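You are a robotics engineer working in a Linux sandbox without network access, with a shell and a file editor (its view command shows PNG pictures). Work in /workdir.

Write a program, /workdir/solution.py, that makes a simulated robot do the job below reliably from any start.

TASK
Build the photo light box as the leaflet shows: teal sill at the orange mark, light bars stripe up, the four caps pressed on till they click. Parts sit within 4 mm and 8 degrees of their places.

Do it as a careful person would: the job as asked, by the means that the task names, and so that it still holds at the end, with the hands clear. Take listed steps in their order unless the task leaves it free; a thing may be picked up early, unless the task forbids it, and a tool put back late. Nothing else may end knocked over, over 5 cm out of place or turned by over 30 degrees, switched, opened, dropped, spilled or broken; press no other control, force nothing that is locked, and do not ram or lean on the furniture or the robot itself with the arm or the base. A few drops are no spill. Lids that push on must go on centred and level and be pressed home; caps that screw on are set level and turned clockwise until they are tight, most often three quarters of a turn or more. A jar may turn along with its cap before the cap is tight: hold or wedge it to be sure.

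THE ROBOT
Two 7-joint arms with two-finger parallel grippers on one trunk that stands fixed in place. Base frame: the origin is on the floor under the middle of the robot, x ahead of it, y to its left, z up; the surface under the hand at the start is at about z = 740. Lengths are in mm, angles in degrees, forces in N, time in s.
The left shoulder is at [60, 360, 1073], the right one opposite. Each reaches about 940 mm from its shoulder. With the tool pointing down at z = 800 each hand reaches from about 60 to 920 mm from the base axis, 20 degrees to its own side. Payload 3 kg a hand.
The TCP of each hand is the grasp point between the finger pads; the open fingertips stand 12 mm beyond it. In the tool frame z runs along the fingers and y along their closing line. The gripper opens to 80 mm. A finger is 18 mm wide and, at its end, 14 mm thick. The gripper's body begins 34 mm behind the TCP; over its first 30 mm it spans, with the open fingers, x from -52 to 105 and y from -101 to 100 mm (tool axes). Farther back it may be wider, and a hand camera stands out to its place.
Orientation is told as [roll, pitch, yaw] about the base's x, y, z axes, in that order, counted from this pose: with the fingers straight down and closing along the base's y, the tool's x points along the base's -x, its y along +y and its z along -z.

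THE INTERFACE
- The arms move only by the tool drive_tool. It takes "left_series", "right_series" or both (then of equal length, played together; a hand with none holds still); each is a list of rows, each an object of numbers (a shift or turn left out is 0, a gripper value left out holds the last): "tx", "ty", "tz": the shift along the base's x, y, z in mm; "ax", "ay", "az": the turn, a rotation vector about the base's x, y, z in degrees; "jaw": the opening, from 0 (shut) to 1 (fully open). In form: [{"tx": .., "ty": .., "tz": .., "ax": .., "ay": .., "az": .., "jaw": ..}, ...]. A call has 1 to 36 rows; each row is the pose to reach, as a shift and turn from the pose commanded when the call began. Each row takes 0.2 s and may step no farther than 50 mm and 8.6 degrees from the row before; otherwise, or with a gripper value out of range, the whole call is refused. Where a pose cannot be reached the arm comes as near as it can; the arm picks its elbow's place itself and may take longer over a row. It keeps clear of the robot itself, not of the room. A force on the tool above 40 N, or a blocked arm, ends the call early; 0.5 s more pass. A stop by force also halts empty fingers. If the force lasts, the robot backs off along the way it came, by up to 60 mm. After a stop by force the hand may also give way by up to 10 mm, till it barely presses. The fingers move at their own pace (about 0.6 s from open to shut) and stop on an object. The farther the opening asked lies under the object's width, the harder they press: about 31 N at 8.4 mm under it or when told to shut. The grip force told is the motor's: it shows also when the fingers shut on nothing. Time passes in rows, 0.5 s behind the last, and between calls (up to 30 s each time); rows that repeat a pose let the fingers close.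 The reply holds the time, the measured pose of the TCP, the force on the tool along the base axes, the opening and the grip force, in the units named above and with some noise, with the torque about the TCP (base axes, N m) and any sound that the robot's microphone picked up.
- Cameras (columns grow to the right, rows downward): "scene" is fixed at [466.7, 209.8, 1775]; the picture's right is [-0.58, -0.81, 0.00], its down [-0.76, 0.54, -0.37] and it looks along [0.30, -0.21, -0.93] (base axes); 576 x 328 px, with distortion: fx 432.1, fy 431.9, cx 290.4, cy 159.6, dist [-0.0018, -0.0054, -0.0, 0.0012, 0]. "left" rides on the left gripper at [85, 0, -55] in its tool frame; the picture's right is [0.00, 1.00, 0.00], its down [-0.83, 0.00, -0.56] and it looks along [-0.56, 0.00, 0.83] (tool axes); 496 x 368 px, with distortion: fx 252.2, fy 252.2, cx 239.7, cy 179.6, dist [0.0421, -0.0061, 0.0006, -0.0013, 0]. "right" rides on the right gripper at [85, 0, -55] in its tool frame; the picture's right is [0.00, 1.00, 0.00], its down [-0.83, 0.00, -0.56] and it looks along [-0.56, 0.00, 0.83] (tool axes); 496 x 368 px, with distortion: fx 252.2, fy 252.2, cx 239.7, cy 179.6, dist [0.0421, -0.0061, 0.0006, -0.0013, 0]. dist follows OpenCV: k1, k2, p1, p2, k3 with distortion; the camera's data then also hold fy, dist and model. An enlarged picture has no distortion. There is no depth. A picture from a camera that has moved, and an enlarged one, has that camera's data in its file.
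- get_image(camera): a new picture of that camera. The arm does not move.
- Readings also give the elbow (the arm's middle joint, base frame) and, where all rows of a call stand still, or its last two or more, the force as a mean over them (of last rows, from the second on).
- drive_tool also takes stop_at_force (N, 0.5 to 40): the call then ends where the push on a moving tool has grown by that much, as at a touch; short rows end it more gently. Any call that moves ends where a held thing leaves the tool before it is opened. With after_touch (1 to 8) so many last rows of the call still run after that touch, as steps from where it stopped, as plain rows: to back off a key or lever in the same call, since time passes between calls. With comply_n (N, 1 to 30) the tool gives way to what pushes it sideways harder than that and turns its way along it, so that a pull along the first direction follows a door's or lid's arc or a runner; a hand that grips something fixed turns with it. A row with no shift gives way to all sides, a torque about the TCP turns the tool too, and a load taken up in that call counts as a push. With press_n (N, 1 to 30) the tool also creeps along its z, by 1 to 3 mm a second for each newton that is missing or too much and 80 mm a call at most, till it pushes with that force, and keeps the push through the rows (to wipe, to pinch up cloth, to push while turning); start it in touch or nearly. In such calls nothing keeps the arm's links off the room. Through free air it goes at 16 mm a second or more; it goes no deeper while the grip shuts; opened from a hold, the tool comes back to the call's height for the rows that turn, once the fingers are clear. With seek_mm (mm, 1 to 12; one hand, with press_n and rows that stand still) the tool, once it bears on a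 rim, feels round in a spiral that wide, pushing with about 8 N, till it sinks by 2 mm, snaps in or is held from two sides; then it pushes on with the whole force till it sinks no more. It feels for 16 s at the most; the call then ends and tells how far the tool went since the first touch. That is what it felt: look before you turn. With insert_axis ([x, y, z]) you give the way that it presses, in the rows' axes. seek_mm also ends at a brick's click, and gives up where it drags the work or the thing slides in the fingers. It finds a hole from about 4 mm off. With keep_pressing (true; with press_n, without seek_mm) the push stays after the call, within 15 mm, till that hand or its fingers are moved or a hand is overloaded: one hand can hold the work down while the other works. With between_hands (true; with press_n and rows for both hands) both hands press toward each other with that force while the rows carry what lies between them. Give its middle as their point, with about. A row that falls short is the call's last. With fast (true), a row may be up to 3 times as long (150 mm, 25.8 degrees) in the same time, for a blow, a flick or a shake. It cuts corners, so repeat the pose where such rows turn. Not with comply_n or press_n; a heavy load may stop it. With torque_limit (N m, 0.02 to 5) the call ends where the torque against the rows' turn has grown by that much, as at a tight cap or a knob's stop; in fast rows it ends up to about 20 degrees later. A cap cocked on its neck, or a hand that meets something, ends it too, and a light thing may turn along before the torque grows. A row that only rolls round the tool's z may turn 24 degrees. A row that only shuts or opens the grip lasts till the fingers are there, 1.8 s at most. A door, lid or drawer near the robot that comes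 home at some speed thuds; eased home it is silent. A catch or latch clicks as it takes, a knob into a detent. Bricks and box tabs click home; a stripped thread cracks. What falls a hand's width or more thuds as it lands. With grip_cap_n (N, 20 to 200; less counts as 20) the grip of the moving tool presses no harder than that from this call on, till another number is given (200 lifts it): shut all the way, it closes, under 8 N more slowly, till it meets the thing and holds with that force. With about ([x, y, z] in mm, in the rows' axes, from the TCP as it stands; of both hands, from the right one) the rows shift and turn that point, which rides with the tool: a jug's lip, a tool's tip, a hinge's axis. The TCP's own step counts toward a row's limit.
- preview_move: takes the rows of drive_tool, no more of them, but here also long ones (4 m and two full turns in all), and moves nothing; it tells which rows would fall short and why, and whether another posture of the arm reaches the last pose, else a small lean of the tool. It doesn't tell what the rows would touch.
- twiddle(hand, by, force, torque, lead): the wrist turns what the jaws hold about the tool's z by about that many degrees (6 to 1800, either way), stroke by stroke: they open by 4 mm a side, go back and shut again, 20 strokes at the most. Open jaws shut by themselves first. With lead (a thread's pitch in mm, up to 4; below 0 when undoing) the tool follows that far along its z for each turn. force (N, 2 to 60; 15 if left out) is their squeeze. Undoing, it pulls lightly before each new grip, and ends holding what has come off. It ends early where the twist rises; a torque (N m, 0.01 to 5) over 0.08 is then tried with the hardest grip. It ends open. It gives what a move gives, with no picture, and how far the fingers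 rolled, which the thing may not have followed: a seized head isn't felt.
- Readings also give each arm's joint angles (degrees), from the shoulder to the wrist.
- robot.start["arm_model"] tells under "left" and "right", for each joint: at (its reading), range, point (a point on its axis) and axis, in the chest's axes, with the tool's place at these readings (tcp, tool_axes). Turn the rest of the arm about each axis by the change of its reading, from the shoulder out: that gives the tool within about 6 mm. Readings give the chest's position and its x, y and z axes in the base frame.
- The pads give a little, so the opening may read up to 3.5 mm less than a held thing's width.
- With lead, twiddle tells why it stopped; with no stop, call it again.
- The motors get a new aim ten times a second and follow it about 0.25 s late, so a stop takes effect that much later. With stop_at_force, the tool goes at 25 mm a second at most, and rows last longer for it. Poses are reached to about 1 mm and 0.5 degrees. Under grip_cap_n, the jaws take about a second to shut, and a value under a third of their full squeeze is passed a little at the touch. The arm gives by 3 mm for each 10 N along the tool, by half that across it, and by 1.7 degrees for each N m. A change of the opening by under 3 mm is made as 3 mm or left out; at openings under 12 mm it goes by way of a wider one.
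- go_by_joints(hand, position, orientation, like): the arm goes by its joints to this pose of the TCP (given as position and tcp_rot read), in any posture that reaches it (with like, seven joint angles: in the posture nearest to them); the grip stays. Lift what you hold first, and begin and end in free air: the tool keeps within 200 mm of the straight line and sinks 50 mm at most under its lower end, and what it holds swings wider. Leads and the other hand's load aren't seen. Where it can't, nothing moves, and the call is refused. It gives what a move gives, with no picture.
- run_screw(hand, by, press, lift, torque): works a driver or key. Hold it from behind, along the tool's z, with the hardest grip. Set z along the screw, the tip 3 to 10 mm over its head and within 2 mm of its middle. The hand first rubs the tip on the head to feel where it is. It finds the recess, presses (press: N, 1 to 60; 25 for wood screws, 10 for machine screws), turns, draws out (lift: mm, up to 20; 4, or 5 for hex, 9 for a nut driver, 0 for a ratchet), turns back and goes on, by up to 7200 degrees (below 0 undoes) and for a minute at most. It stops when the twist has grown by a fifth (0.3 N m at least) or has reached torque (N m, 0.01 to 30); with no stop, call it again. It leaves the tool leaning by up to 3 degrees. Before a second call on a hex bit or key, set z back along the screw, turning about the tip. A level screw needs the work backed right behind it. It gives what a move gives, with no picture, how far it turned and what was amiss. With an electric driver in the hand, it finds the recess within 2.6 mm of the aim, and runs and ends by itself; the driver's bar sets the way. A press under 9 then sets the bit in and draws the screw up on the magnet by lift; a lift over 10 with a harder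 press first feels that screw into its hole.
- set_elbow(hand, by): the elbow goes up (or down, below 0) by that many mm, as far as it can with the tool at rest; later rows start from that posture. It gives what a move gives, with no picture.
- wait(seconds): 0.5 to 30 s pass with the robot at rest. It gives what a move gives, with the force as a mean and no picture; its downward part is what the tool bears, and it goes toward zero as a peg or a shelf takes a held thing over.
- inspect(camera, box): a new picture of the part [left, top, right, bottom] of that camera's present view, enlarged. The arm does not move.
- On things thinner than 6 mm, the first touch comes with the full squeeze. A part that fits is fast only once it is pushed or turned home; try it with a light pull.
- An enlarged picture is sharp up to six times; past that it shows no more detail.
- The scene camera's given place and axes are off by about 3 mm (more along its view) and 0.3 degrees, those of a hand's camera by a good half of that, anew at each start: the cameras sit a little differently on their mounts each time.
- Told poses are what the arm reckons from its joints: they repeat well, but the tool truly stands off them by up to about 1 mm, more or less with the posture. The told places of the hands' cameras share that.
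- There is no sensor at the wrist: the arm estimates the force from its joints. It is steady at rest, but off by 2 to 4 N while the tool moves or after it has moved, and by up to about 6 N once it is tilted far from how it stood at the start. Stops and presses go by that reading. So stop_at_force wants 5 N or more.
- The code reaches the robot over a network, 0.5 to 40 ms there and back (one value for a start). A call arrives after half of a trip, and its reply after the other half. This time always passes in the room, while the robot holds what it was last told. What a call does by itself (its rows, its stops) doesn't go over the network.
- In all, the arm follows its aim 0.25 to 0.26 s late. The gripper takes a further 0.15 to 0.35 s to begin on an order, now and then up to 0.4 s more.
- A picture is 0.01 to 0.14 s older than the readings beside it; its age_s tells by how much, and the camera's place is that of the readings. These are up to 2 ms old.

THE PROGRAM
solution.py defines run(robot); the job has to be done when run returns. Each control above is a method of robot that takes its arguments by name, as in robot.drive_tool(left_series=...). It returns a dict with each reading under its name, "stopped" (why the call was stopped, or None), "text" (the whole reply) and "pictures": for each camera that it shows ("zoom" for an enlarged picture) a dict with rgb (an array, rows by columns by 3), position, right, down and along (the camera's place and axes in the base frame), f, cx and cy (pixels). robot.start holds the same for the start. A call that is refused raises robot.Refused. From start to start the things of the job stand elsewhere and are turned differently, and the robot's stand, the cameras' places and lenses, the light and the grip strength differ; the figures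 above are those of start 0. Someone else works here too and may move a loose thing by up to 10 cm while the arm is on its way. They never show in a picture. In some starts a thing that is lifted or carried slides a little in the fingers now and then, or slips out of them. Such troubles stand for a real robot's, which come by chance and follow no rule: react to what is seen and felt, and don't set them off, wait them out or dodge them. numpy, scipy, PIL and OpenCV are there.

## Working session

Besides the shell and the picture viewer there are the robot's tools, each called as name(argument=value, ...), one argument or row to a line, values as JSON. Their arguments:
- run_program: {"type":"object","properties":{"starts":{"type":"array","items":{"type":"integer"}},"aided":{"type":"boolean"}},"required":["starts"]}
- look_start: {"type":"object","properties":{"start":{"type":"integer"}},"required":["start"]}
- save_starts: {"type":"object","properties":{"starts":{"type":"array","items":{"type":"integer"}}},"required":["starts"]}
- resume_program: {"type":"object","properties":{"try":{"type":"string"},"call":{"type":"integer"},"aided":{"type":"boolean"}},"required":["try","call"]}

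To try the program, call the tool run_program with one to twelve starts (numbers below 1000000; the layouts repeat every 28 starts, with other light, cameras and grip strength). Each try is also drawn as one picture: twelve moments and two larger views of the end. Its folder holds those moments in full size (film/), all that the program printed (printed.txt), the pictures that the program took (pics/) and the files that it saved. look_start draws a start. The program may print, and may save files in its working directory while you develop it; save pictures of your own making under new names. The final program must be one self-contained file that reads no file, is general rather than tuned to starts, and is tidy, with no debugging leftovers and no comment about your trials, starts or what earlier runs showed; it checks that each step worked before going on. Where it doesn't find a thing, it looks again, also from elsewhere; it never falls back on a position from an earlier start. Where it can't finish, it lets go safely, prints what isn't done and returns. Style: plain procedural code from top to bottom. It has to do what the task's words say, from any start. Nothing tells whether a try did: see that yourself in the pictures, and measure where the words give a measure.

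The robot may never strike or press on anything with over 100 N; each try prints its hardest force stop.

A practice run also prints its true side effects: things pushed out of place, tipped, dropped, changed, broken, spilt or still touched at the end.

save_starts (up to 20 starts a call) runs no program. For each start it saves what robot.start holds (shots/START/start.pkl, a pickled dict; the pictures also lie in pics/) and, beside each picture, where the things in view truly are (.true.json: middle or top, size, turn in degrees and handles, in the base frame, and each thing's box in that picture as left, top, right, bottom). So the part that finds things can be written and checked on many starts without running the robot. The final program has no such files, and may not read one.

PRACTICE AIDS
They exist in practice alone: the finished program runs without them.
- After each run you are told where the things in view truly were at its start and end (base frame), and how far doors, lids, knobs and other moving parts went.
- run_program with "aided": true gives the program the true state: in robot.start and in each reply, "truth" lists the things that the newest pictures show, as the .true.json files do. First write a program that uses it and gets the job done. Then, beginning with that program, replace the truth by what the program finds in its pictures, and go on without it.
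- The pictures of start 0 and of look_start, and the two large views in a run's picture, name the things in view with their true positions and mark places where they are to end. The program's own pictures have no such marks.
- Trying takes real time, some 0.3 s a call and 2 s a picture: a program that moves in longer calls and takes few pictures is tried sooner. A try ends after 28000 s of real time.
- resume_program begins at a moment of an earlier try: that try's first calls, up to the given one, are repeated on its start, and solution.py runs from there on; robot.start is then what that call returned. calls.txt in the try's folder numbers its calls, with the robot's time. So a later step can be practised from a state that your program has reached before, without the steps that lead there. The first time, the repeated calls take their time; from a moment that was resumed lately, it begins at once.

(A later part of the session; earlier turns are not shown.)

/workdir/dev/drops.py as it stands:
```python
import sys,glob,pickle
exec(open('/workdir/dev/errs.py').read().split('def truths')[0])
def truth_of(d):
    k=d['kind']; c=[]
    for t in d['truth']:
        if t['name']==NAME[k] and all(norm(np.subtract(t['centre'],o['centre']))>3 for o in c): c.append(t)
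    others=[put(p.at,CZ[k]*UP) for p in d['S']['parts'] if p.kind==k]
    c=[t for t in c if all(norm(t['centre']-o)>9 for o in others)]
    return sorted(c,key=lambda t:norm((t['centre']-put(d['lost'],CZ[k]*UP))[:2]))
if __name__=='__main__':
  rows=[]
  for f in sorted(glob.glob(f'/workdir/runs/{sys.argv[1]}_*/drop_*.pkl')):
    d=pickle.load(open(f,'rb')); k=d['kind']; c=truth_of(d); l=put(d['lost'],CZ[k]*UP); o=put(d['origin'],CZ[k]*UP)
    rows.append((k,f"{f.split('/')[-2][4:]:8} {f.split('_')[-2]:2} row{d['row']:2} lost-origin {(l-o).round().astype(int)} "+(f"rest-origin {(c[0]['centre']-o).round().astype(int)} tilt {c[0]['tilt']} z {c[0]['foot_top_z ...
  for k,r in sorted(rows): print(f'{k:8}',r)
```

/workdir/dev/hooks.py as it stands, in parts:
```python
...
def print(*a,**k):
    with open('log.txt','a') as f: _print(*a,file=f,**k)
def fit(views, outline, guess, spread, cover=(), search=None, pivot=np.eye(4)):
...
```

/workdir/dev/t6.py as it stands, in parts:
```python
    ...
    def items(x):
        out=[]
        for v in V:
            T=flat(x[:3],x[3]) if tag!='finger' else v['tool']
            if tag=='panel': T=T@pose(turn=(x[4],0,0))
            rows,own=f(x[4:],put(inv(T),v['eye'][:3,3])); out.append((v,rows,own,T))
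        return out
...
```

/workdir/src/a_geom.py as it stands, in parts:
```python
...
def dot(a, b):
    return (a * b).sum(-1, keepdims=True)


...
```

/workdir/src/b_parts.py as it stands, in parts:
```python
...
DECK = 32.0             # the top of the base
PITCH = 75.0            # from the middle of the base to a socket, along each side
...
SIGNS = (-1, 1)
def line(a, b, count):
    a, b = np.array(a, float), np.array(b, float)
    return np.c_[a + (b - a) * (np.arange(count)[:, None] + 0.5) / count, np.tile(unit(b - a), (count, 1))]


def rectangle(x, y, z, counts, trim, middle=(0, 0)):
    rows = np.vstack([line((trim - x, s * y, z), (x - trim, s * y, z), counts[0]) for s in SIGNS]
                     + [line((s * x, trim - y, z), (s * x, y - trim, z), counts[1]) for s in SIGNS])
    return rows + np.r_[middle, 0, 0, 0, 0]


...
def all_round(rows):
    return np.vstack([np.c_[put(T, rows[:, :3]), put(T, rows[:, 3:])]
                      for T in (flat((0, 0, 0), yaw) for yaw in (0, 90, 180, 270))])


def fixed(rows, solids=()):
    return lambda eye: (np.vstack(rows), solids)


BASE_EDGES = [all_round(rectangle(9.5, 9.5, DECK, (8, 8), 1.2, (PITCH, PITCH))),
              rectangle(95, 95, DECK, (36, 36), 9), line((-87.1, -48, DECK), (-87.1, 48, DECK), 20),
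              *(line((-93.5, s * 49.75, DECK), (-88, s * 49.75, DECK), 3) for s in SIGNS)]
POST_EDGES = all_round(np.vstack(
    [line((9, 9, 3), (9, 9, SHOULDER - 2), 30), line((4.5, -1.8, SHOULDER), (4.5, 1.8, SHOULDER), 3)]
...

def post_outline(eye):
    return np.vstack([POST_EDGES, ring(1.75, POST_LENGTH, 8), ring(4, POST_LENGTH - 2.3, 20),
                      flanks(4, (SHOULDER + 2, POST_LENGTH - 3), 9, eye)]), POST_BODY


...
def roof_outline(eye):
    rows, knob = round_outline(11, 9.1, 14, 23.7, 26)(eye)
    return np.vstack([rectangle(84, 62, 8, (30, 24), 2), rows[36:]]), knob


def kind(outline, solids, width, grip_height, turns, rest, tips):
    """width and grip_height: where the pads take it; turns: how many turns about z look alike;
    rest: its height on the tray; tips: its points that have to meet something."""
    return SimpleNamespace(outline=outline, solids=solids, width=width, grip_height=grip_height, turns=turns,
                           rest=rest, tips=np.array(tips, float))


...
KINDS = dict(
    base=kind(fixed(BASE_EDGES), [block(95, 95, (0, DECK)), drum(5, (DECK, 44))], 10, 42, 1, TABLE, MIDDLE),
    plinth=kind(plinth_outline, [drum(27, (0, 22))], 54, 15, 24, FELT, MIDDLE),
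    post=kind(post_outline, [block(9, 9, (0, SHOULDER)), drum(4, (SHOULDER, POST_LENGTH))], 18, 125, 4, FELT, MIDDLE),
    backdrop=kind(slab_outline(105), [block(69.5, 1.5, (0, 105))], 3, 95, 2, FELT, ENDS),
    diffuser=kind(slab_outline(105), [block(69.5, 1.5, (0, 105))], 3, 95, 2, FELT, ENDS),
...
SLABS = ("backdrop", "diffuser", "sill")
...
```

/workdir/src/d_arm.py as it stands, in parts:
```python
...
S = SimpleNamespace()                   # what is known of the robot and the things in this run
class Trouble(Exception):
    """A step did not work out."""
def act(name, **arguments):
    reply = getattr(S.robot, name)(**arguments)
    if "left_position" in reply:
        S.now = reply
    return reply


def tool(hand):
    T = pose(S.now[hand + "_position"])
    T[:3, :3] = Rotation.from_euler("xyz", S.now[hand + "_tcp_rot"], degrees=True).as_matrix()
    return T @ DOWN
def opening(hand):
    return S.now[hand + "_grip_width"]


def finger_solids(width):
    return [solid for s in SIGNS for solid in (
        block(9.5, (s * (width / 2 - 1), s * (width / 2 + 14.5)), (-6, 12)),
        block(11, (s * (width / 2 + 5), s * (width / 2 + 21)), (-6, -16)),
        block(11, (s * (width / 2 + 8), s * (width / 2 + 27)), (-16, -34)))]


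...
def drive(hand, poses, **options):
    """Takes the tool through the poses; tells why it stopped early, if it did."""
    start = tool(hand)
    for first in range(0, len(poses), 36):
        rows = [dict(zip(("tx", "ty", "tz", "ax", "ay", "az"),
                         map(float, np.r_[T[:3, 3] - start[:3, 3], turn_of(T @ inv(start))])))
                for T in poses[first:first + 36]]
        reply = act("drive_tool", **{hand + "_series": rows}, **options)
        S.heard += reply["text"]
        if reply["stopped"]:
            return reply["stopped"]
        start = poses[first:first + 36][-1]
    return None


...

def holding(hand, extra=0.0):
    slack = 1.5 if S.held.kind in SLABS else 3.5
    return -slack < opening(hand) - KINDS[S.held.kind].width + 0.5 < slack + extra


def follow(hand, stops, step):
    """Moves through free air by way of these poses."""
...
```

View /workdir/start0/pics/000_scene.png

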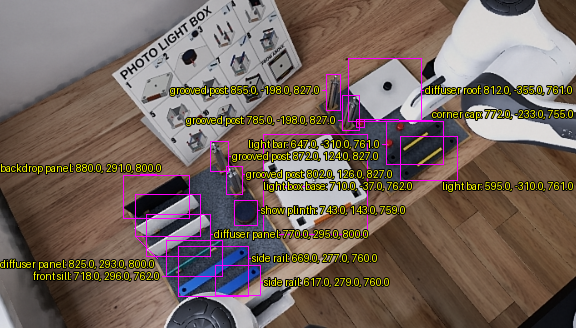

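```bash
cd /workdir && ls; ls runs/014_start0 | head -20; ls runs/014_start0/film | head -30; ls runs/014_start0 | wc -l; cat dev/lost_test.py dev/plan_test.py dev/errs.py dev/mont.py; ls shots
```

```text
dev
m.png
m0.png
m1.png
m2.png
pics
runs
shots
solution.py
src
start0
calls.txt
film
film.png
fit001.jpg
fit001.pkl
fit002.jpg
fit002.pkl
fit003.jpg
fit003.pkl
fit004.jpg
fit004.pkl
fit005.jpg
fit005.pkl
fit006.jpg
fit006.pkl
fit007.jpg
fit007.pkl
fit008.jpg
fit008.pkl
fit009.jpg
00_0s.png
01_30s.png
02_73s.png
03_100s.png
04_130s.png
05_185s.png
06_234s.png
07_325s.png
08_419s.png
09_523s.png
10_732s.png
11_797s.png
406
import sys,glob,pickle,time
exec(open('/workdir/dev/drops.py').read().split("if __name__=='__main__':\n  rows")[0])
run,kinds=sys.argv[1],sys.argv[2].split(',')
ims=[]
def wire(im,v,T,k,col):
    c=project(v,corners(moved(T,KINDS[k].solids[:1])))
    for i in range(8):
        for b in(1,2,4):
            if not i&b: cv2.line(im,tuple((c[i]*16).astype(int)),tuple((c[i|b]*16).astype(int)),col,1,cv2.LINE_AA,4)
for f in sorted(glob.glob(f'/workdir/runs/{run}_*/drop_*.pkl')):
    d=pickle.load(open(f,'rb')); k=d['kind']
    if k not in kinds: continue
    vars(S).update(d['S']); S.back=put(inv(S.bench),corners([s for n,t in S.trays.items() for s in moved(t,[block(TRAYS[n]['x'],TRAYS[n]['y'],0)])]))[:,0].max()
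    # parts dropped earlier in that run are known where they lie
    views=[dict(v,image=v['image'].astype(np.float32),opening=80) for v in d['views']]
    part=SimpleNamespace(kind=k,at=d['lost'],place=None)
    for g in glob.glob(f.split('drop_')[0]+'drop_*.pkl'):
        if int(g.split('_')[-2])<int(f.split('_')[-2]):
            e=pickle.load(open(g,'rb')); c=truth_of(e); c=[t for t in c if all(norm(t['centre']-put(p.at,CZ[p.kind]*UP))>9 for p in S.parts)]
            if c:
                t=c[0]; big=t['tilt']>45
                at=flat(t['centre'],t['yaw'])@pose(turn=(90*big*(e['kind']!='post'),90*big*(e['kind']=='post'),0))@pose(-CZ[e['kind']]*UP); add_part(e['kind'],at)
    t0=time.time(); Ts=rough_poses(part,views,d['lost'][:3,3],130,3); t1=time.time(); fs=[best_fit(part,views,[T]) for T in Ts]; T=max(fs,key=lambda f:f[1])[0]; dt=t1-t0; print(f'{time.time()-t1:.1f}',[round(float(f[1]),2) for f in fs],end=' ')
    c=put(T,CZ[k]*UP); cs=[t for t in d['truth'] if t['name']==NAME[k]]
    mid=put(T,KINDS[k].solids[0][0][:3,3]); c2=2*mid-c
    t=min(cs,key=lambda t:min(norm(t['centre']-c),norm(t['centre']-c2))) if cs else dict(centre=np.zeros(3),tilt=0)
    e=c-t['centre']
    print(k,f.split('/')[-2][4:],f.split('_')[-2],f'{dt:.1f}s err',e,'tilt',round(np.degrees(np.arccos(abs(T[2,2])))),t['tilt'],flush=True)
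    v=views[0]; im=v['image'].astype(np.uint8).copy(); [wire(im,v,U,k,(255,255,0)) for U in Ts]; wire(im,v,T,k,(0,255,0)); ev=evidence(v,part); ev=norm(ev)*2-0.5 if ev.ndim==3 else ev
    both=[cv2.getRectSubPix(i,(220,220),tuple(map(float,project(v,np.r_[d['lost'][:2,3],760][None])[0]))) for i in(im,cv2.cvtColor(np.clip(ev*127+128,0,255).astype(np.uint8),cv2.COLOR_GRAY2RGB))]
    cv2.putText(both[0],f.split('/')[-2][9:]+'/'+f.split('_')[-2],(3,14),0,0.5,(255,0,255),1); ims.append(np.hstack(both))
while len(ims)%3: ims.append(0*ims[0])
cv2.imwrite('/workdir/'+(sys.argv[3] if len(sys.argv)>3 else 'm.png'),np.vstack([np.hstack(ims[i:i+3]) for i in range(0,len(ims),3)])[...,::-1])
import sys,json,pickle,time
exec(open('/workdir/solution.py').read().split('# ======== dev hooks')[0])
np.set_printoptions(precision=1,suppress=True,linewidth=200)
def things(n):
    out=[]
    for c in('scene','left','right'):
        for t in json.load(open(f'shots/{n}/pics/000_{c}.true.json'))['things']:
            if all(norm(np.subtract(t['centre'],o['centre']))>3 for o in out): out.append(t)
    return out
def setup(n):
    st=pickle.load(open(f'shots/{n}/start.pkl','rb'))
    S.now=dict(st); S.shoulder={h:np.add(st['chest position'],st['arm_model'][h]['point'][0]) for h in HANDS}
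    for h in HANDS: S.now[h+'_position']=parking(h)[:3,3]; S.now[h+'_tcp_rot']=[0,0,15*SIDE[h]]
    S.mount={h:MOUNT for h in HANDS}; S.lens={h:as_view(st['pictures'][h]) for h in HANDS}
    S.parts,S.trays,S.holders=[],{},[]; S.furniture=[block(2000,2000,(TABLE-100,TABLE))]; S.base=S.held=S.busy=None
    th=things(n)
    for name,key in(('rail','side rail'),('bar','light bar')):
        b=sorted([t for t in th if t['name']==key],key=lambda t:norm(np.array(t['centre'][:2])))
        b=b[0]; yaw=wrap(b['yaw']+90); yaw=yaw if abs(yaw)<90 else wrap(yaw+180)
        add_tray(name,flat((*b['centre'][:2],FELT),yaw))
    for t in th:
        k={'light box base':'base','show plinth':'plinth','corner cap':'cap','diffuser roof':'roof'}.get(t['name'])
        if k:
            p=add_part(k,flat((*t['centre'][:2],t['foot_top_z'][0]),t['yaw']+90*(k=='base')))
            if k=='base': S.base=p
    forward=unit(sum(tray[:3,0] for tray in S.trays.values()))
    S.bench=flat((0,0,TABLE),np.degrees(np.arctan2(forward[1],forward[0])))
    rims=put(inv(S.bench),corners([s for name,tray in S.trays.items() for s in moved(tray,[block(TRAYS[name]['x'],TRAYS[name]['y'],0)])]))
    S.front=rims[:,0].min()
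    S.furniture+=moved(S.bench@pose((rims[:,0].max()+10,0,0),(0,28,0)),[block((0,100),900,(0,340))])

if __name__=='__main__':
  for n in map(int,sys.argv[1:]):
    setup(n); b0=S.base.at[:3,3].copy(); S.hands=[h for h in HANDS if norm((S.base.at[:3,3]-S.shoulder[h])[:2])<900]
    S.base.at=working_spot(); t=time.time(); out=[]
    for name,places in STEPS:
        for place in sorted(places,key=lambda p:-norm((S.base.at@p)[:2,3])):
            if not loose(name): continue
            pl=min((plan_for(h,p,place) for h in S.hands for p in loose(name)),key=lambda p:p.cost)
            if np.isfinite(pl.cost):
                if pl.cost>4.5 and name!='sill' or pl.cost>15: out.append(f'{name}:{pl.hand[0]} c{pl.cost:.0f} a{pl.way.pads[0,3]:.0f} l{pl.way.lean} s{pl.skew}'+(f' fall{pl.fall}' if pl.fall else ''))
                part=pl.part
            else: out.append(name+':FAIL'); part=loose(name)[0]
            part.at=S.base.at@place; part.place=place
    print(n,b0[:2],(S.base.at[:3,3]-b0)[:2],round(yaw_of(S.base.at)),''.join(h[0] for h in S.hands),' | '.join(out),flush=True)
import sys,glob,pickle,re,ast,numpy as np
sys.path.insert(0,'/workdir')
exec(''.join(open(f).read() for f in sorted(glob.glob('/workdir/src/*.py'))))
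np.set_printoptions(precision=1,suppress=True,linewidth=200)
NAME=dict(base='light box base',plinth='show plinth',post='grooved post',backdrop='backdrop panel',diffuser='diffuser panel',sill='front sill',rail='side rail',bar='light bar',cap='corner cap',roof='diffuser roof')
CZ=dict(base=22,plinth=11,post=79.5,backdrop=52.5,diffuser=52.5,sill=14,rail=4,bar=5,cap=7,roof=13)
def truths(run):
    out={}
    for l in open(run+'/truth.txt'):
        m=re.match(r'(\d+) fit(\d+) \S+ held (\w+): (.*)',l)
        th=[]
        for t in m[4].split('; '):
            q=re.match(r'(.*) (\[.*\]) (\S+) (\S+)',t)
            if q: th.append((q[1],np.array(ast.literal_eval(q[2])),float(q[3]),float(q[4])))
        out[int(m[2])]=th
    return out
if __name__=='__main__':
  kinds=sys.argv[1].split(',')
  for run in sys.argv[2:]:
    tr=truths(run); last=None
    for f in sorted(glob.glob(run+'/fit*.pkl')):
        n=int(f[-7:-4]); d=pickle.load(open(f,'rb'))
        last=tr.get(n,last)
        if not d['kind'] or d['who'] not in('measure','measure_in_hand'): continue
        k=d['kind'][0]
        if k not in kinds: continue
        c=put(d['T'],CZ[k]*UP)
        cand=[t for t in last if t[0]==NAME[k]]
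        if not cand: continue
        t=min(cand,key=lambda t:norm(t[1]-c))
        if norm(t[1]-c)>20: continue
        T=d['views'][0]['tool']
        print(run[-8:],n,k,d['who'][7:] or '_',' err(tool)',(c-t[1])@T[:3,:3],' true in tool',put(inv(T),t[1]) if d['who']!='measure' else '', 'tilt',t[3],round(np.degrees(np.arccos(min(1,d['T'][2,2]))),1))
import sys
from PIL import Image, ImageDraw
out, cols = sys.argv[1], int(sys.argv[2])
fs = sys.argv[3:]
ims=[Image.open(f).convert('RGB') for f in fs]
w=max(i.size[0] for i in ims); h=max(i.size[1] for i in ims)
W=Image.new('RGB',(w*cols,h*((len(ims)+cols-1)//cols)))
for k,i in enumerate(ims):
    ImageDraw.Draw(i).text((3,3),fs[k].split('/')[-1],fill=(255,0,255))
    W.paste(i,((k%cols)*w,(k//cols)*h))
W.save(out)
0
1
10
11
12
13
14
15
16
17
18
19
2
3
4
5
6
7
8
9
```

```bash
cd /workdir && for r in runs/014_*; do echo $r; cat $r/printed.txt | head -8 | cut -c1-250; done; cat runs/014_start0/log.txt | grep -v "  fit" | head -120
```

```text
runs/014_start0
END
runs/014_start1
TROUBLE 566 the roof did not go in
END
runs/014_start10
FATAL 78 plinth the plinth does not come free [557.5 235.4 785.2]
runs/014_start11
TROUBLE 417 the right arm was stopped: stopped in row 8 (right hand): the held thing left the tool; th
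FATAL 417 cap the right arm was stopped: stopped in row 8 (right hand): the held thing left the tool; th [ 689.7 -436.8  944.3]
runs/014_start12
END
runs/014_start13
END
runs/014_start14
TROUBLE 232 the left arm was stopped: stopped in row 7 (left hand): the held thing left the tool; the 
FATAL 232 diffuser the left arm was stopped: stopped in row 7 (left hand): the held thing left the tool; the  [ 751.4  323.6 1021. ]
runs/014_start15
END
runs/014_start16
FATAL 185 backdrop no hand can bring the backdrop to its place [ 562.5 -153.5  940.8]
runs/014_start4
TROUBLE 554 the roof did not go in
TROUBLE 569 the roof did not go in
END
runs/014_start6
TROUBLE 176 the post did not go in
TROUBLE 188 the post did not go in
TROUBLE 200 the post did not go in
FATAL 200 post the post did not go in [633.6  89.1 936.4]
runs/014_start8
TROUBLE 274 the left arm was stopped: stopped in row 1 (left hand): the held thing left the tool; the 
FATAL 274 diffuser the left arm was stopped: stopped in row 1 (left hand): the held thing left the tool; the  [848.7 302.9 881. ]
CAL [ 0.28  0.92  3.38 -0.07 -0.04 -0.05]
CAL [-0.22  1.1  -2.29 -0.02 -0.08 -0.02]
[('base', array([709., -37., 740.])), ('plinth', array([742., 144., 748.])), ('cap', array([ 686., -412.,  749.])), ('cap', array([ 683., -256.,  749.])), ('cap', array([ 703., -310.,  749.])), ('cap', array([ 771., -233.,  749.])), ('roof', array([ 811., -355.,  748.]))]
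base [709.  -36.9 740.2] -7.868917469443045
base [667.66 -20.16 740.2 ] -7.584423239686717
== checkpoint base call 68 t 88.3
PLAN plinth left 1.4 -10 [ 0.    0.   16.52] 0 0
   aligned [-0.01  0.03 15.81] [-0.16  0.23 -0.32]
   lowered [ 0.4   0.73 -0.19] [3.5, 0.2, 5.5]
== checkpoint plinth call 92 t 124.7
PLAN post left 0.3 -10 [  0.   0. 125.] 0 0
   aligned [ 0.13 -0.04 30.36] [-0.16 -0.04 -0.  ]
   lowered [ 0.12  0.11 -0.24] [-0.7, 1.1, 5.5]
== checkpoint post call 112 t 151.2
PLAN post right 0.1 0 [  0.   0. 125.] 0 0
   aligned [ 0.04 -0.08 29.77] [-0.14  0.28 -0.23]
  STOP 133 stopped in row 19 (right hand): the force on the tool changed by as much as was asked
   lowered [0.02 0.12 0.57] [-1.6, 0.8, 1.0]
== checkpoint post call 137 t 185.0
PLAN post right 0.5 -10 [  0.   0. 125.] 0 0
   aligned [-0.14 -0.15 29.93] [-0.21  0.03  0.35]
   lowered [-0.65 -0.41  0.13] [-2.0, -0.1, 5.8]
== checkpoint post call 157 t 215.4
PLAN post left 1.4 -20 [  0.   0. 125.] 0 0
   aligned [-0.39 -0.28 30.58] [-0.32  0.24  0.01]
   lowered [-0.17 -0.04 -0.13] [-2.2, 0.9, 7.8]
== checkpoint post call 187 t 259.8
PLAN backdrop left 4.8 -10 [-15.   0.  95.] 8 0
   aligned [-69.34   0.26 110.29  69.66  -0.01 109.65] [ 0.33  0.26 -0.11]
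   lowered [-69.89   0.72  -0.02  69.11   0.69  -0.9 ] [-0.1, -0.1, 5.5]
== checkpoint backdrop call 214 t 304.7
PLAN diffuser left 0.2 0 [ 0.  0. 95.] 0 0
   aligned [-69.89   0.37 109.64  69.11  -0.11 109.34] [ 0.12  0.12 -0.2 ]
   lowered [-69.44   0.71   0.31  69.56   0.22  -0.72] [1.0, -0.6, 5.3]
== checkpoint diffuser call 249 t 352.6
PLAN diffuser left 0.2 0 [ 0.  0. 95.] 0 0
   aligned [-69.85  -0.27 109.48  69.15   0.03 109.12] [-0.16  0.15  0.12]
   lowered [-71.71  -0.52   0.21  67.28  -0.44  -1.6 ] [-4.7, 1.8, 5.4]
== checkpoint diffuser call 284 t 402.6
PLAN sill left 13.3 20 [-30.   0.  23.] 0 25
   aligned [-69.69   0.07 109.7   69.31  -0.02 109.71] [-0.19 -0.   -0.04]
   lowered [-70.07  -0.08  25.9   68.93  -0.17  25.91] [0.7, 1.1, 3.0]
== checkpoint sill call 314 t 450.3
PLAN rail left 2.0 0 [0. 0. 4.] 0 0
   aligned [-75.34  -0.73  30.91  74.65  -0.15  31.29] [ 0.09 -0.14  0.22]
   lowered [-74.71  -0.57   0.3   75.29   0.    -0.1 ] [-0.5, 0.3, 6.5]
== checkpoint rail call 345 t 492.1
PLAN rail left 2.0 0 [0. 0. 4.] 0 0
   aligned [-74.74  -0.25  31.26  75.26   0.35  30.76] [-0.09  0.19  0.23]
   lowered [-74.23  -0.39   0.49  75.76   0.22  -0.27] [-0.5, -0.7, 4.9]
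== checkpoint rail call 369 t 527.0
PLAN bar right 1.4 0 [0. 0. 5.] 0 0
   aligned [-74.98   0.14  23.27  75.02  -0.14  24.55] [ 0.12 -0.49 -0.1 ]
   lowered [-75.3   -0.31  -0.07  74.7   -0.59  -0.1 ] [-1.0, -0.7, 4.3]
== checkpoint bar call 393 t 565.1
PLAN bar right 1.4 0 [0. 0. 5.] 0 0
   aligned [-75.36  -0.11  22.83  74.64  -0.28  23.05] [-0.19 -0.08 -0.06]
   lowered [-75.19   0.11   0.03  74.81  -0.05   0.25] [-2.8, -1.7, 5.3]
== checkpoint bar call 418 t 601.2
PLAN cap right 6.2 -10 [ 0.    0.   11.52] 0 0
   aligned [-0.32  0.07 13.79] [-0.08  0.14  0.05]
  STOP 434 stopped in row 15 (right hand): the force on the tool changed by as much as was asked
   lowered [-0.11 -0.12  2.29] [-1.1, 0.5, 1.7]
  TEXT 442 heard: snap
== checkpoint cap call 446 t 639.8
PLAN cap right 5.6 0 [ 0.  0. 10.] 0 0
   aligned [ 0.07  0.49 13.17] [0.24 0.14 0.11]
  STOP 468 stopped in row 15 (right hand): the force on the tool changed by as much as was asked
   lowered [ 0.79 -0.23  1.98] [-0.6, -2.3, -0.4]
  TEXT 475 heard: snap
== checkpoint cap call 479 t 683.0
PLAN cap right 5.6 0 [ 0.  0. 10.] 0 0
   aligned [ 0.35  0.3  13.36] [-0.05  0.14  0.22]
  STOP 499 stopped in row 11 (right hand): the force on the tool changed by as much as was asked
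   lowered [0.23 0.17 6.36] [-1.0, 0.4, -0.5]
   lowered [1.3  0.13 1.76] [-2.0, -0.5, 7.8]
  TEXT 503 heard: snap
== checkpoint cap call 507 t 721.1
PLAN cap right 5.8 0 [ 0.  0. 10.] 0 0
   aligned [ 0.27 -0.26 13.93] [ 0.19 -0.27  0.1 ]
  STOP 527 stopped in row 15 (right hand): the force on the tool changed by as much as was asked
   lowered [ 0.45 -0.34  2.23] [-0.8, 0.6, -0.4]
  TEXT 533 heard: snap
== checkpoint cap call 537 t 759.5
PLAN roof right 0.1 0 [ 0.  0. 20.] 0 0
   aligned [-83.66   0.41  19.5   84.34  -0.26  19.57] [ 0.   -0.02 -0.23]
   lowered [-84.1    0.65   0.1   83.9   -0.02   0.17] [-2.9, 0.3, 5.0]
== checkpoint roof call 560 t 793.2
```

View /workdir/runs/014_start0/film.png

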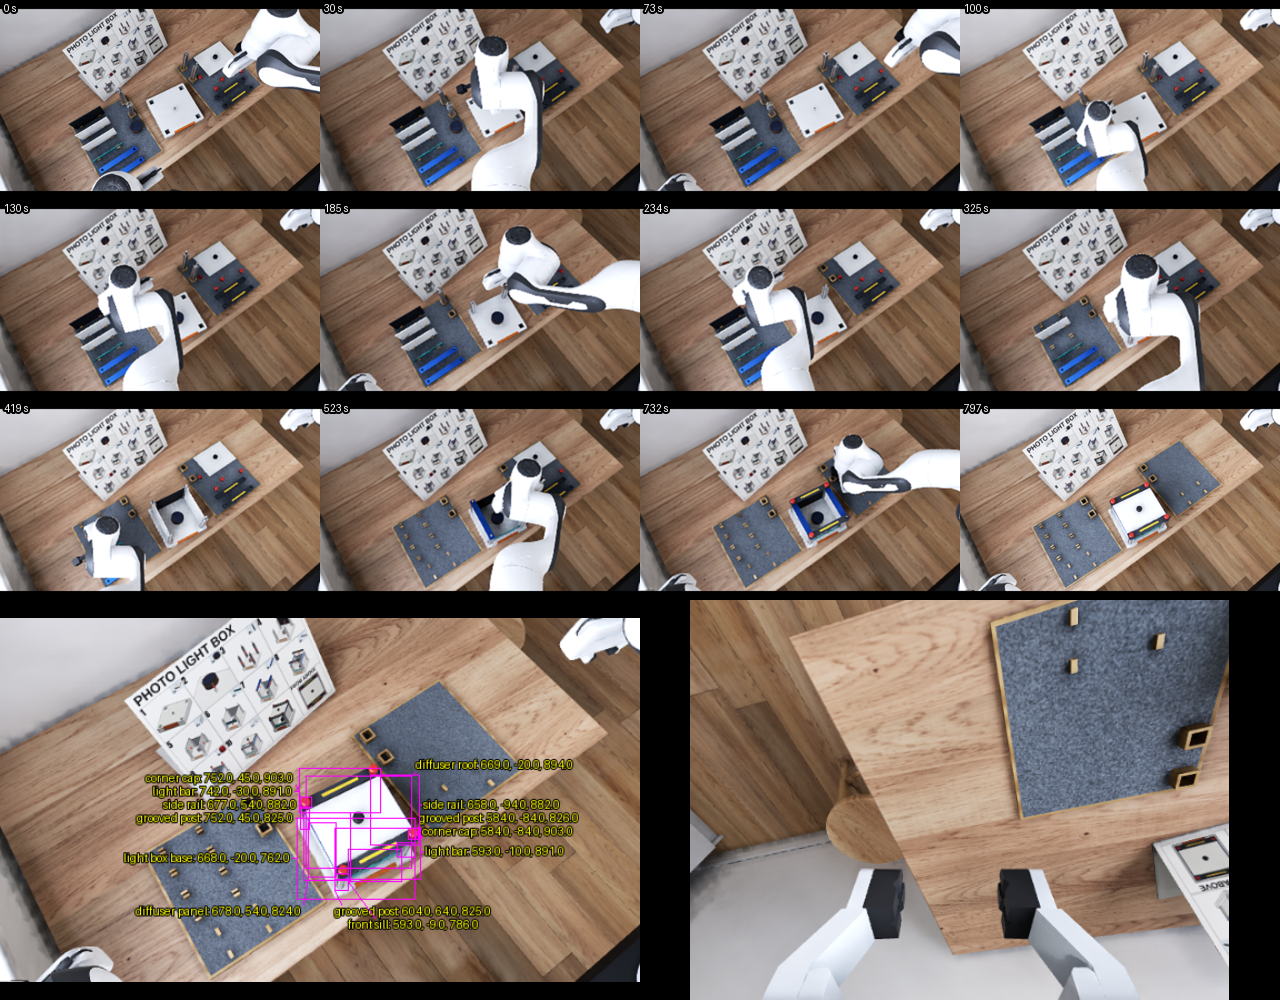

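```bash
cd /workdir && python3 - <<'E'
import glob,re,collections,numpy as np
R=collections.defaultdict(list); H=collections.defaultdict(list); F=collections.defaultdict(list)
for f in sorted(glob.glob('runs/014_*/log.txt')):
    L=open(f).read().split('\n'); kind=None; seq=[]
    for i,l in enumerate(L):
        if l.startswith('PLAN'): kind=l.split()[1]; seq=[]
        m=re.match(r'  fit(\d+) (\w+) sup (\S+) at .* d \[(.*?)\] \[(.*?)\]',l)
        if m: seq.append((m[2],float(m[3]),np.array(m[4].split()+m[5].split(),float),f[9:-8]+':'+m[1]))
        if l.startswith('== checkpoint') and kind and l.split()[2]==kind:
            R[kind].append(seq[-1]); F[kind].append((seq[0][1],seq[1][1])); h=[s for s in seq if s[0]=='measure_in_hand']; H[kind].append((max(h[0][1],h[1][1]),max(h[-1][1],h[-2][1])))
np.set_printoptions(precision=2,suppress=True,linewidth=200)
for k,v in R.items():
    s=np.array([x[1] for x in v]); d=np.abs([x[2] for x in v])
    print(k,len(v),'after: sup min/med',s.min(),np.median(s),v[s.argmin()][3],'maxdev',d.max(0),'| fetch min',np.min(F[k],0),'| in-hand min',np.min(H[k],0),'med',np.median(H[k],0))
E
grep -h "NO SNAP" runs/014_*/log.txt | wc -l; grep -h TEXT runs/01[46]_*/log.txt | sed 's/TEXT [0-9]*//' | cut -c1-100 | sort | uniq -c | sort -rn | head
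```

```text
plinth 11 after: sup min/med 0.59 0.8 start11:63 maxdev [0.8  0.61 1.31 0.23 0.23 0.  ] | fetch min [0.81 0.64] | in-hand min [0.65 0.56] med [0.88 0.91]
post 42 after: sup min/med 0.76 0.88 start13:72 maxdev [1.54 0.97 1.57 0.38 0.48 0.91] | fetch min [0.74 0.67] | in-hand min [0.71 0.68] med [0.83 0.82]
backdrop 9 after: sup min/med 0.72 0.79 start13:97 maxdev [0.88 1.16 4.59 0.64 0.13 0.44] | fetch min [0.7  0.55] | in-hand min [0.79 0.9 ] med [0.9  0.93]
diffuser 15 after: sup min/med 0.42 0.86 start0:96 maxdev [1.2  3.8  3.12 0.75 0.6  0.28] | fetch min [0.63 0.8 ] | in-hand min [0.75 0.5 ] med [0.84 0.72]
sill 7 after: sup min/med 0.83 0.88 start1:114 maxdev [0.   0.62 0.87 0.08 0.01 0.61] | fetch min [0.85 0.49] | in-hand min [0.81 0.95] med [0.87 0.97]
rail 14 after: sup min/med 0.85 0.93 start15:123 maxdev [0.91 0.79 2.61 0.04 1.34 0.44] | fetch min [0.86 0.74] | in-hand min [0.79 0.78] med [0.91 0.87]
bar 14 after: sup min/med 0.85 0.9 start13:160 maxdev [0.74 0.53 0.9  0.08 0.62 0.22] | fetch min [0.71 0.59] | in-hand min [0.76 0.73] med [0.82 0.8 ]
cap 24 after: sup min/med 0.92 0.95 start12:183 maxdev [1.54 0.62 1.59 0.2  0.61 0.  ] | fetch min [0.81 0.75] | in-hand min [0.61 0.63] med [0.81 0.71]
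roof 6 after: sup min/med 0.88 0.93 start13:199 maxdev [1.24 1.08 0.37 0.16 0.18 0.28] | fetch min [0.79 0.65] | in-hand min [0.67 0.53] med [0.68 0.64]
0
     40    heard: thud
     24    heard: snap
      4    heard: thud, thud
      2    heard: thud, thud, thud
      1    heard: thud, thud, thud, thud
```

```bash
cd /workdir && cp -r src /tmp/src_v1 && python3 - <<'E'
import re
def sub(f,a,b,n=1):
    s=open(f).read(); assert s.count(a)>=1,(f,a); open(f,'w').write(s.replace(a,b) if n==0 else s.replace(a,b,n))
f='src/b_parts.py'
sub(f,'''BASE_EDGES = [all_round(rectangle(9.5, 9.5, DECK, (8, 8), 1.2, (PITCH, PITCH))),
              rectangle(95, 95, DECK, (36, 36), 9), line((-87.1, -48, DECK), (-87.1, 48, DECK), 20),
              *(line((-93.5, s * 49.75, DECK), (-88, s * 49.75, DECK), 3) for s in SIGNS)]
''','''def facing(rim, eye):
    """Which points of a rectangle about the origin lie over a side that the eye sees."""
    return dot(rim[:, :2] * (1 - np.abs(rim[:, 3:5])), eye[:2] - rim[:, :2])[:, 0] > 0


SOCKET_EDGES = rectangle(9.5, 9.5, DECK, (8, 8), 1.2, (PITCH, PITCH))
BASE_EDGES = [all_round(SOCKET_EDGES), line((-87.1, -48, DECK), (-87.1, 48, DECK), 20),
              *(line((-93.5, s * 49.75, DECK), (-88, s * 49.75, DECK), 3) for s in SIGNS)]
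''')
sub(f,'''def post_outline(eye):''','''def base_outline(eye):
    rim = rectangle(95, 95, DECK, (36, 36), 9)
    return np.vstack(BASE_EDGES + [rim[~facing(rim, eye)]]), ()


def post_outline(eye):''')
sub(f,'''    return np.vstack([rectangle(84, 62, 8, (30, 24), 2), rows[36:]]), knob
''','''    rim = rectangle(84, 62, 8, (30, 24), 2)
    rim[facing(rim, eye), 2] = 5
    return np.vstack([rim, rows[36:]]), knob
''')
sub(f,'base=kind(fixed(BASE_EDGES),','base=kind(base_outline,')

f='src/d_arm.py'
sub(f,'''    reply = getattr(S.robot, name)(**arguments)
    if "left_position" in reply:
        S.now = reply
    return reply
''','''    try:
        reply = getattr(S.robot, name)(**arguments)
    except S.robot.Refused as refusal:
        raise Trouble(f"{name} was refused: {refusal}") from None
    if "left_position" in reply:
        S.now = reply
    S.heard += [text for text in reply["text"].splitlines() if text.startswith("heard")]
    return reply
''')
sub(f,'''        S.heard += reply["text"]
        if reply["stopped"]:''','''        if S.held and not holding(hand):
            raise Trouble(f"the {S.held.kind} slipped out of the fingers")
        if reply["stopped"]:''')
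sub(f,'''def holding(hand, extra=0.0):
    slack = 1.5 if S.held.kind in SLABS else 3.5
    return -slack < opening(hand) - KINDS[S.held.kind].width + 0.5 < slack + extra


''','')
sub(f,'''def finger_solids(width):''','''def holding(hand):
    return opening(hand) > max(KINDS[S.held.kind].width - 4, 1)


def finger_solids(width):''')
E
grep -n "Refused" -r runs/014_start0/calls.txt | head -2; sed -n 1,3p runs/014_start0/calls.txt | cut -c1-300; grep -h "STOP" runs/014_start{8,10,11,14}/log.txt | cut -c1-220 | tail -8; grep -n "" runs/014_start10/log.txt | tail -8 | cut -c1-200
```

```text
1 2.5 s drive_tool
2 4.9 s drive_tool
3 7.2 s drive_tool
  STOP 78 stopped in row 6 (left hand): the held thing left the tool
  STOP 65 stopped in row 22 (right hand): the force on the tool changed by as much as was asked
  STOP 403 stopped in row 18 (right hand): the force on the tool changed by as much as was asked
  STOP 417 stopped in row 8 (right hand): the held thing left the tool
  STOP 87 stopped in row 16 (left hand): the force on the tool changed by as much as was asked
  STOP 158 stopped in row 19 (right hand): the force on the tool changed by as much as was asked
  STOP 179 stopped in row 19 (left hand): the force on the tool changed by as much as was asked
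  STOP 232 stopped in row 7 (left hand): the held thing left the tool
43:base [653.19   3.08 740.2 ] -3.4873998751923763
44:== checkpoint base call 70 t 94.3
45:PLAN plinth left 0.8 0 [ 0.  0. 15.] 0 0
46:  fit39 measure sup 0.95 at [566.18 234.7  748.36] d [-0.26  0.46  0.79] [-0.09  0.03 -0.  ]
47:  fit40 measure sup 0.85 at [566.02 235.01 748.28] d [-0.09  0.32 -0.02] [ 0.1   0.08 -0.  ]
48:  STOP 78 stopped in row 6 (left hand): the held thing left the tool
49:FATAL the plinth does not come free
50:== checkpoint fatal call 78 t 105.9
```

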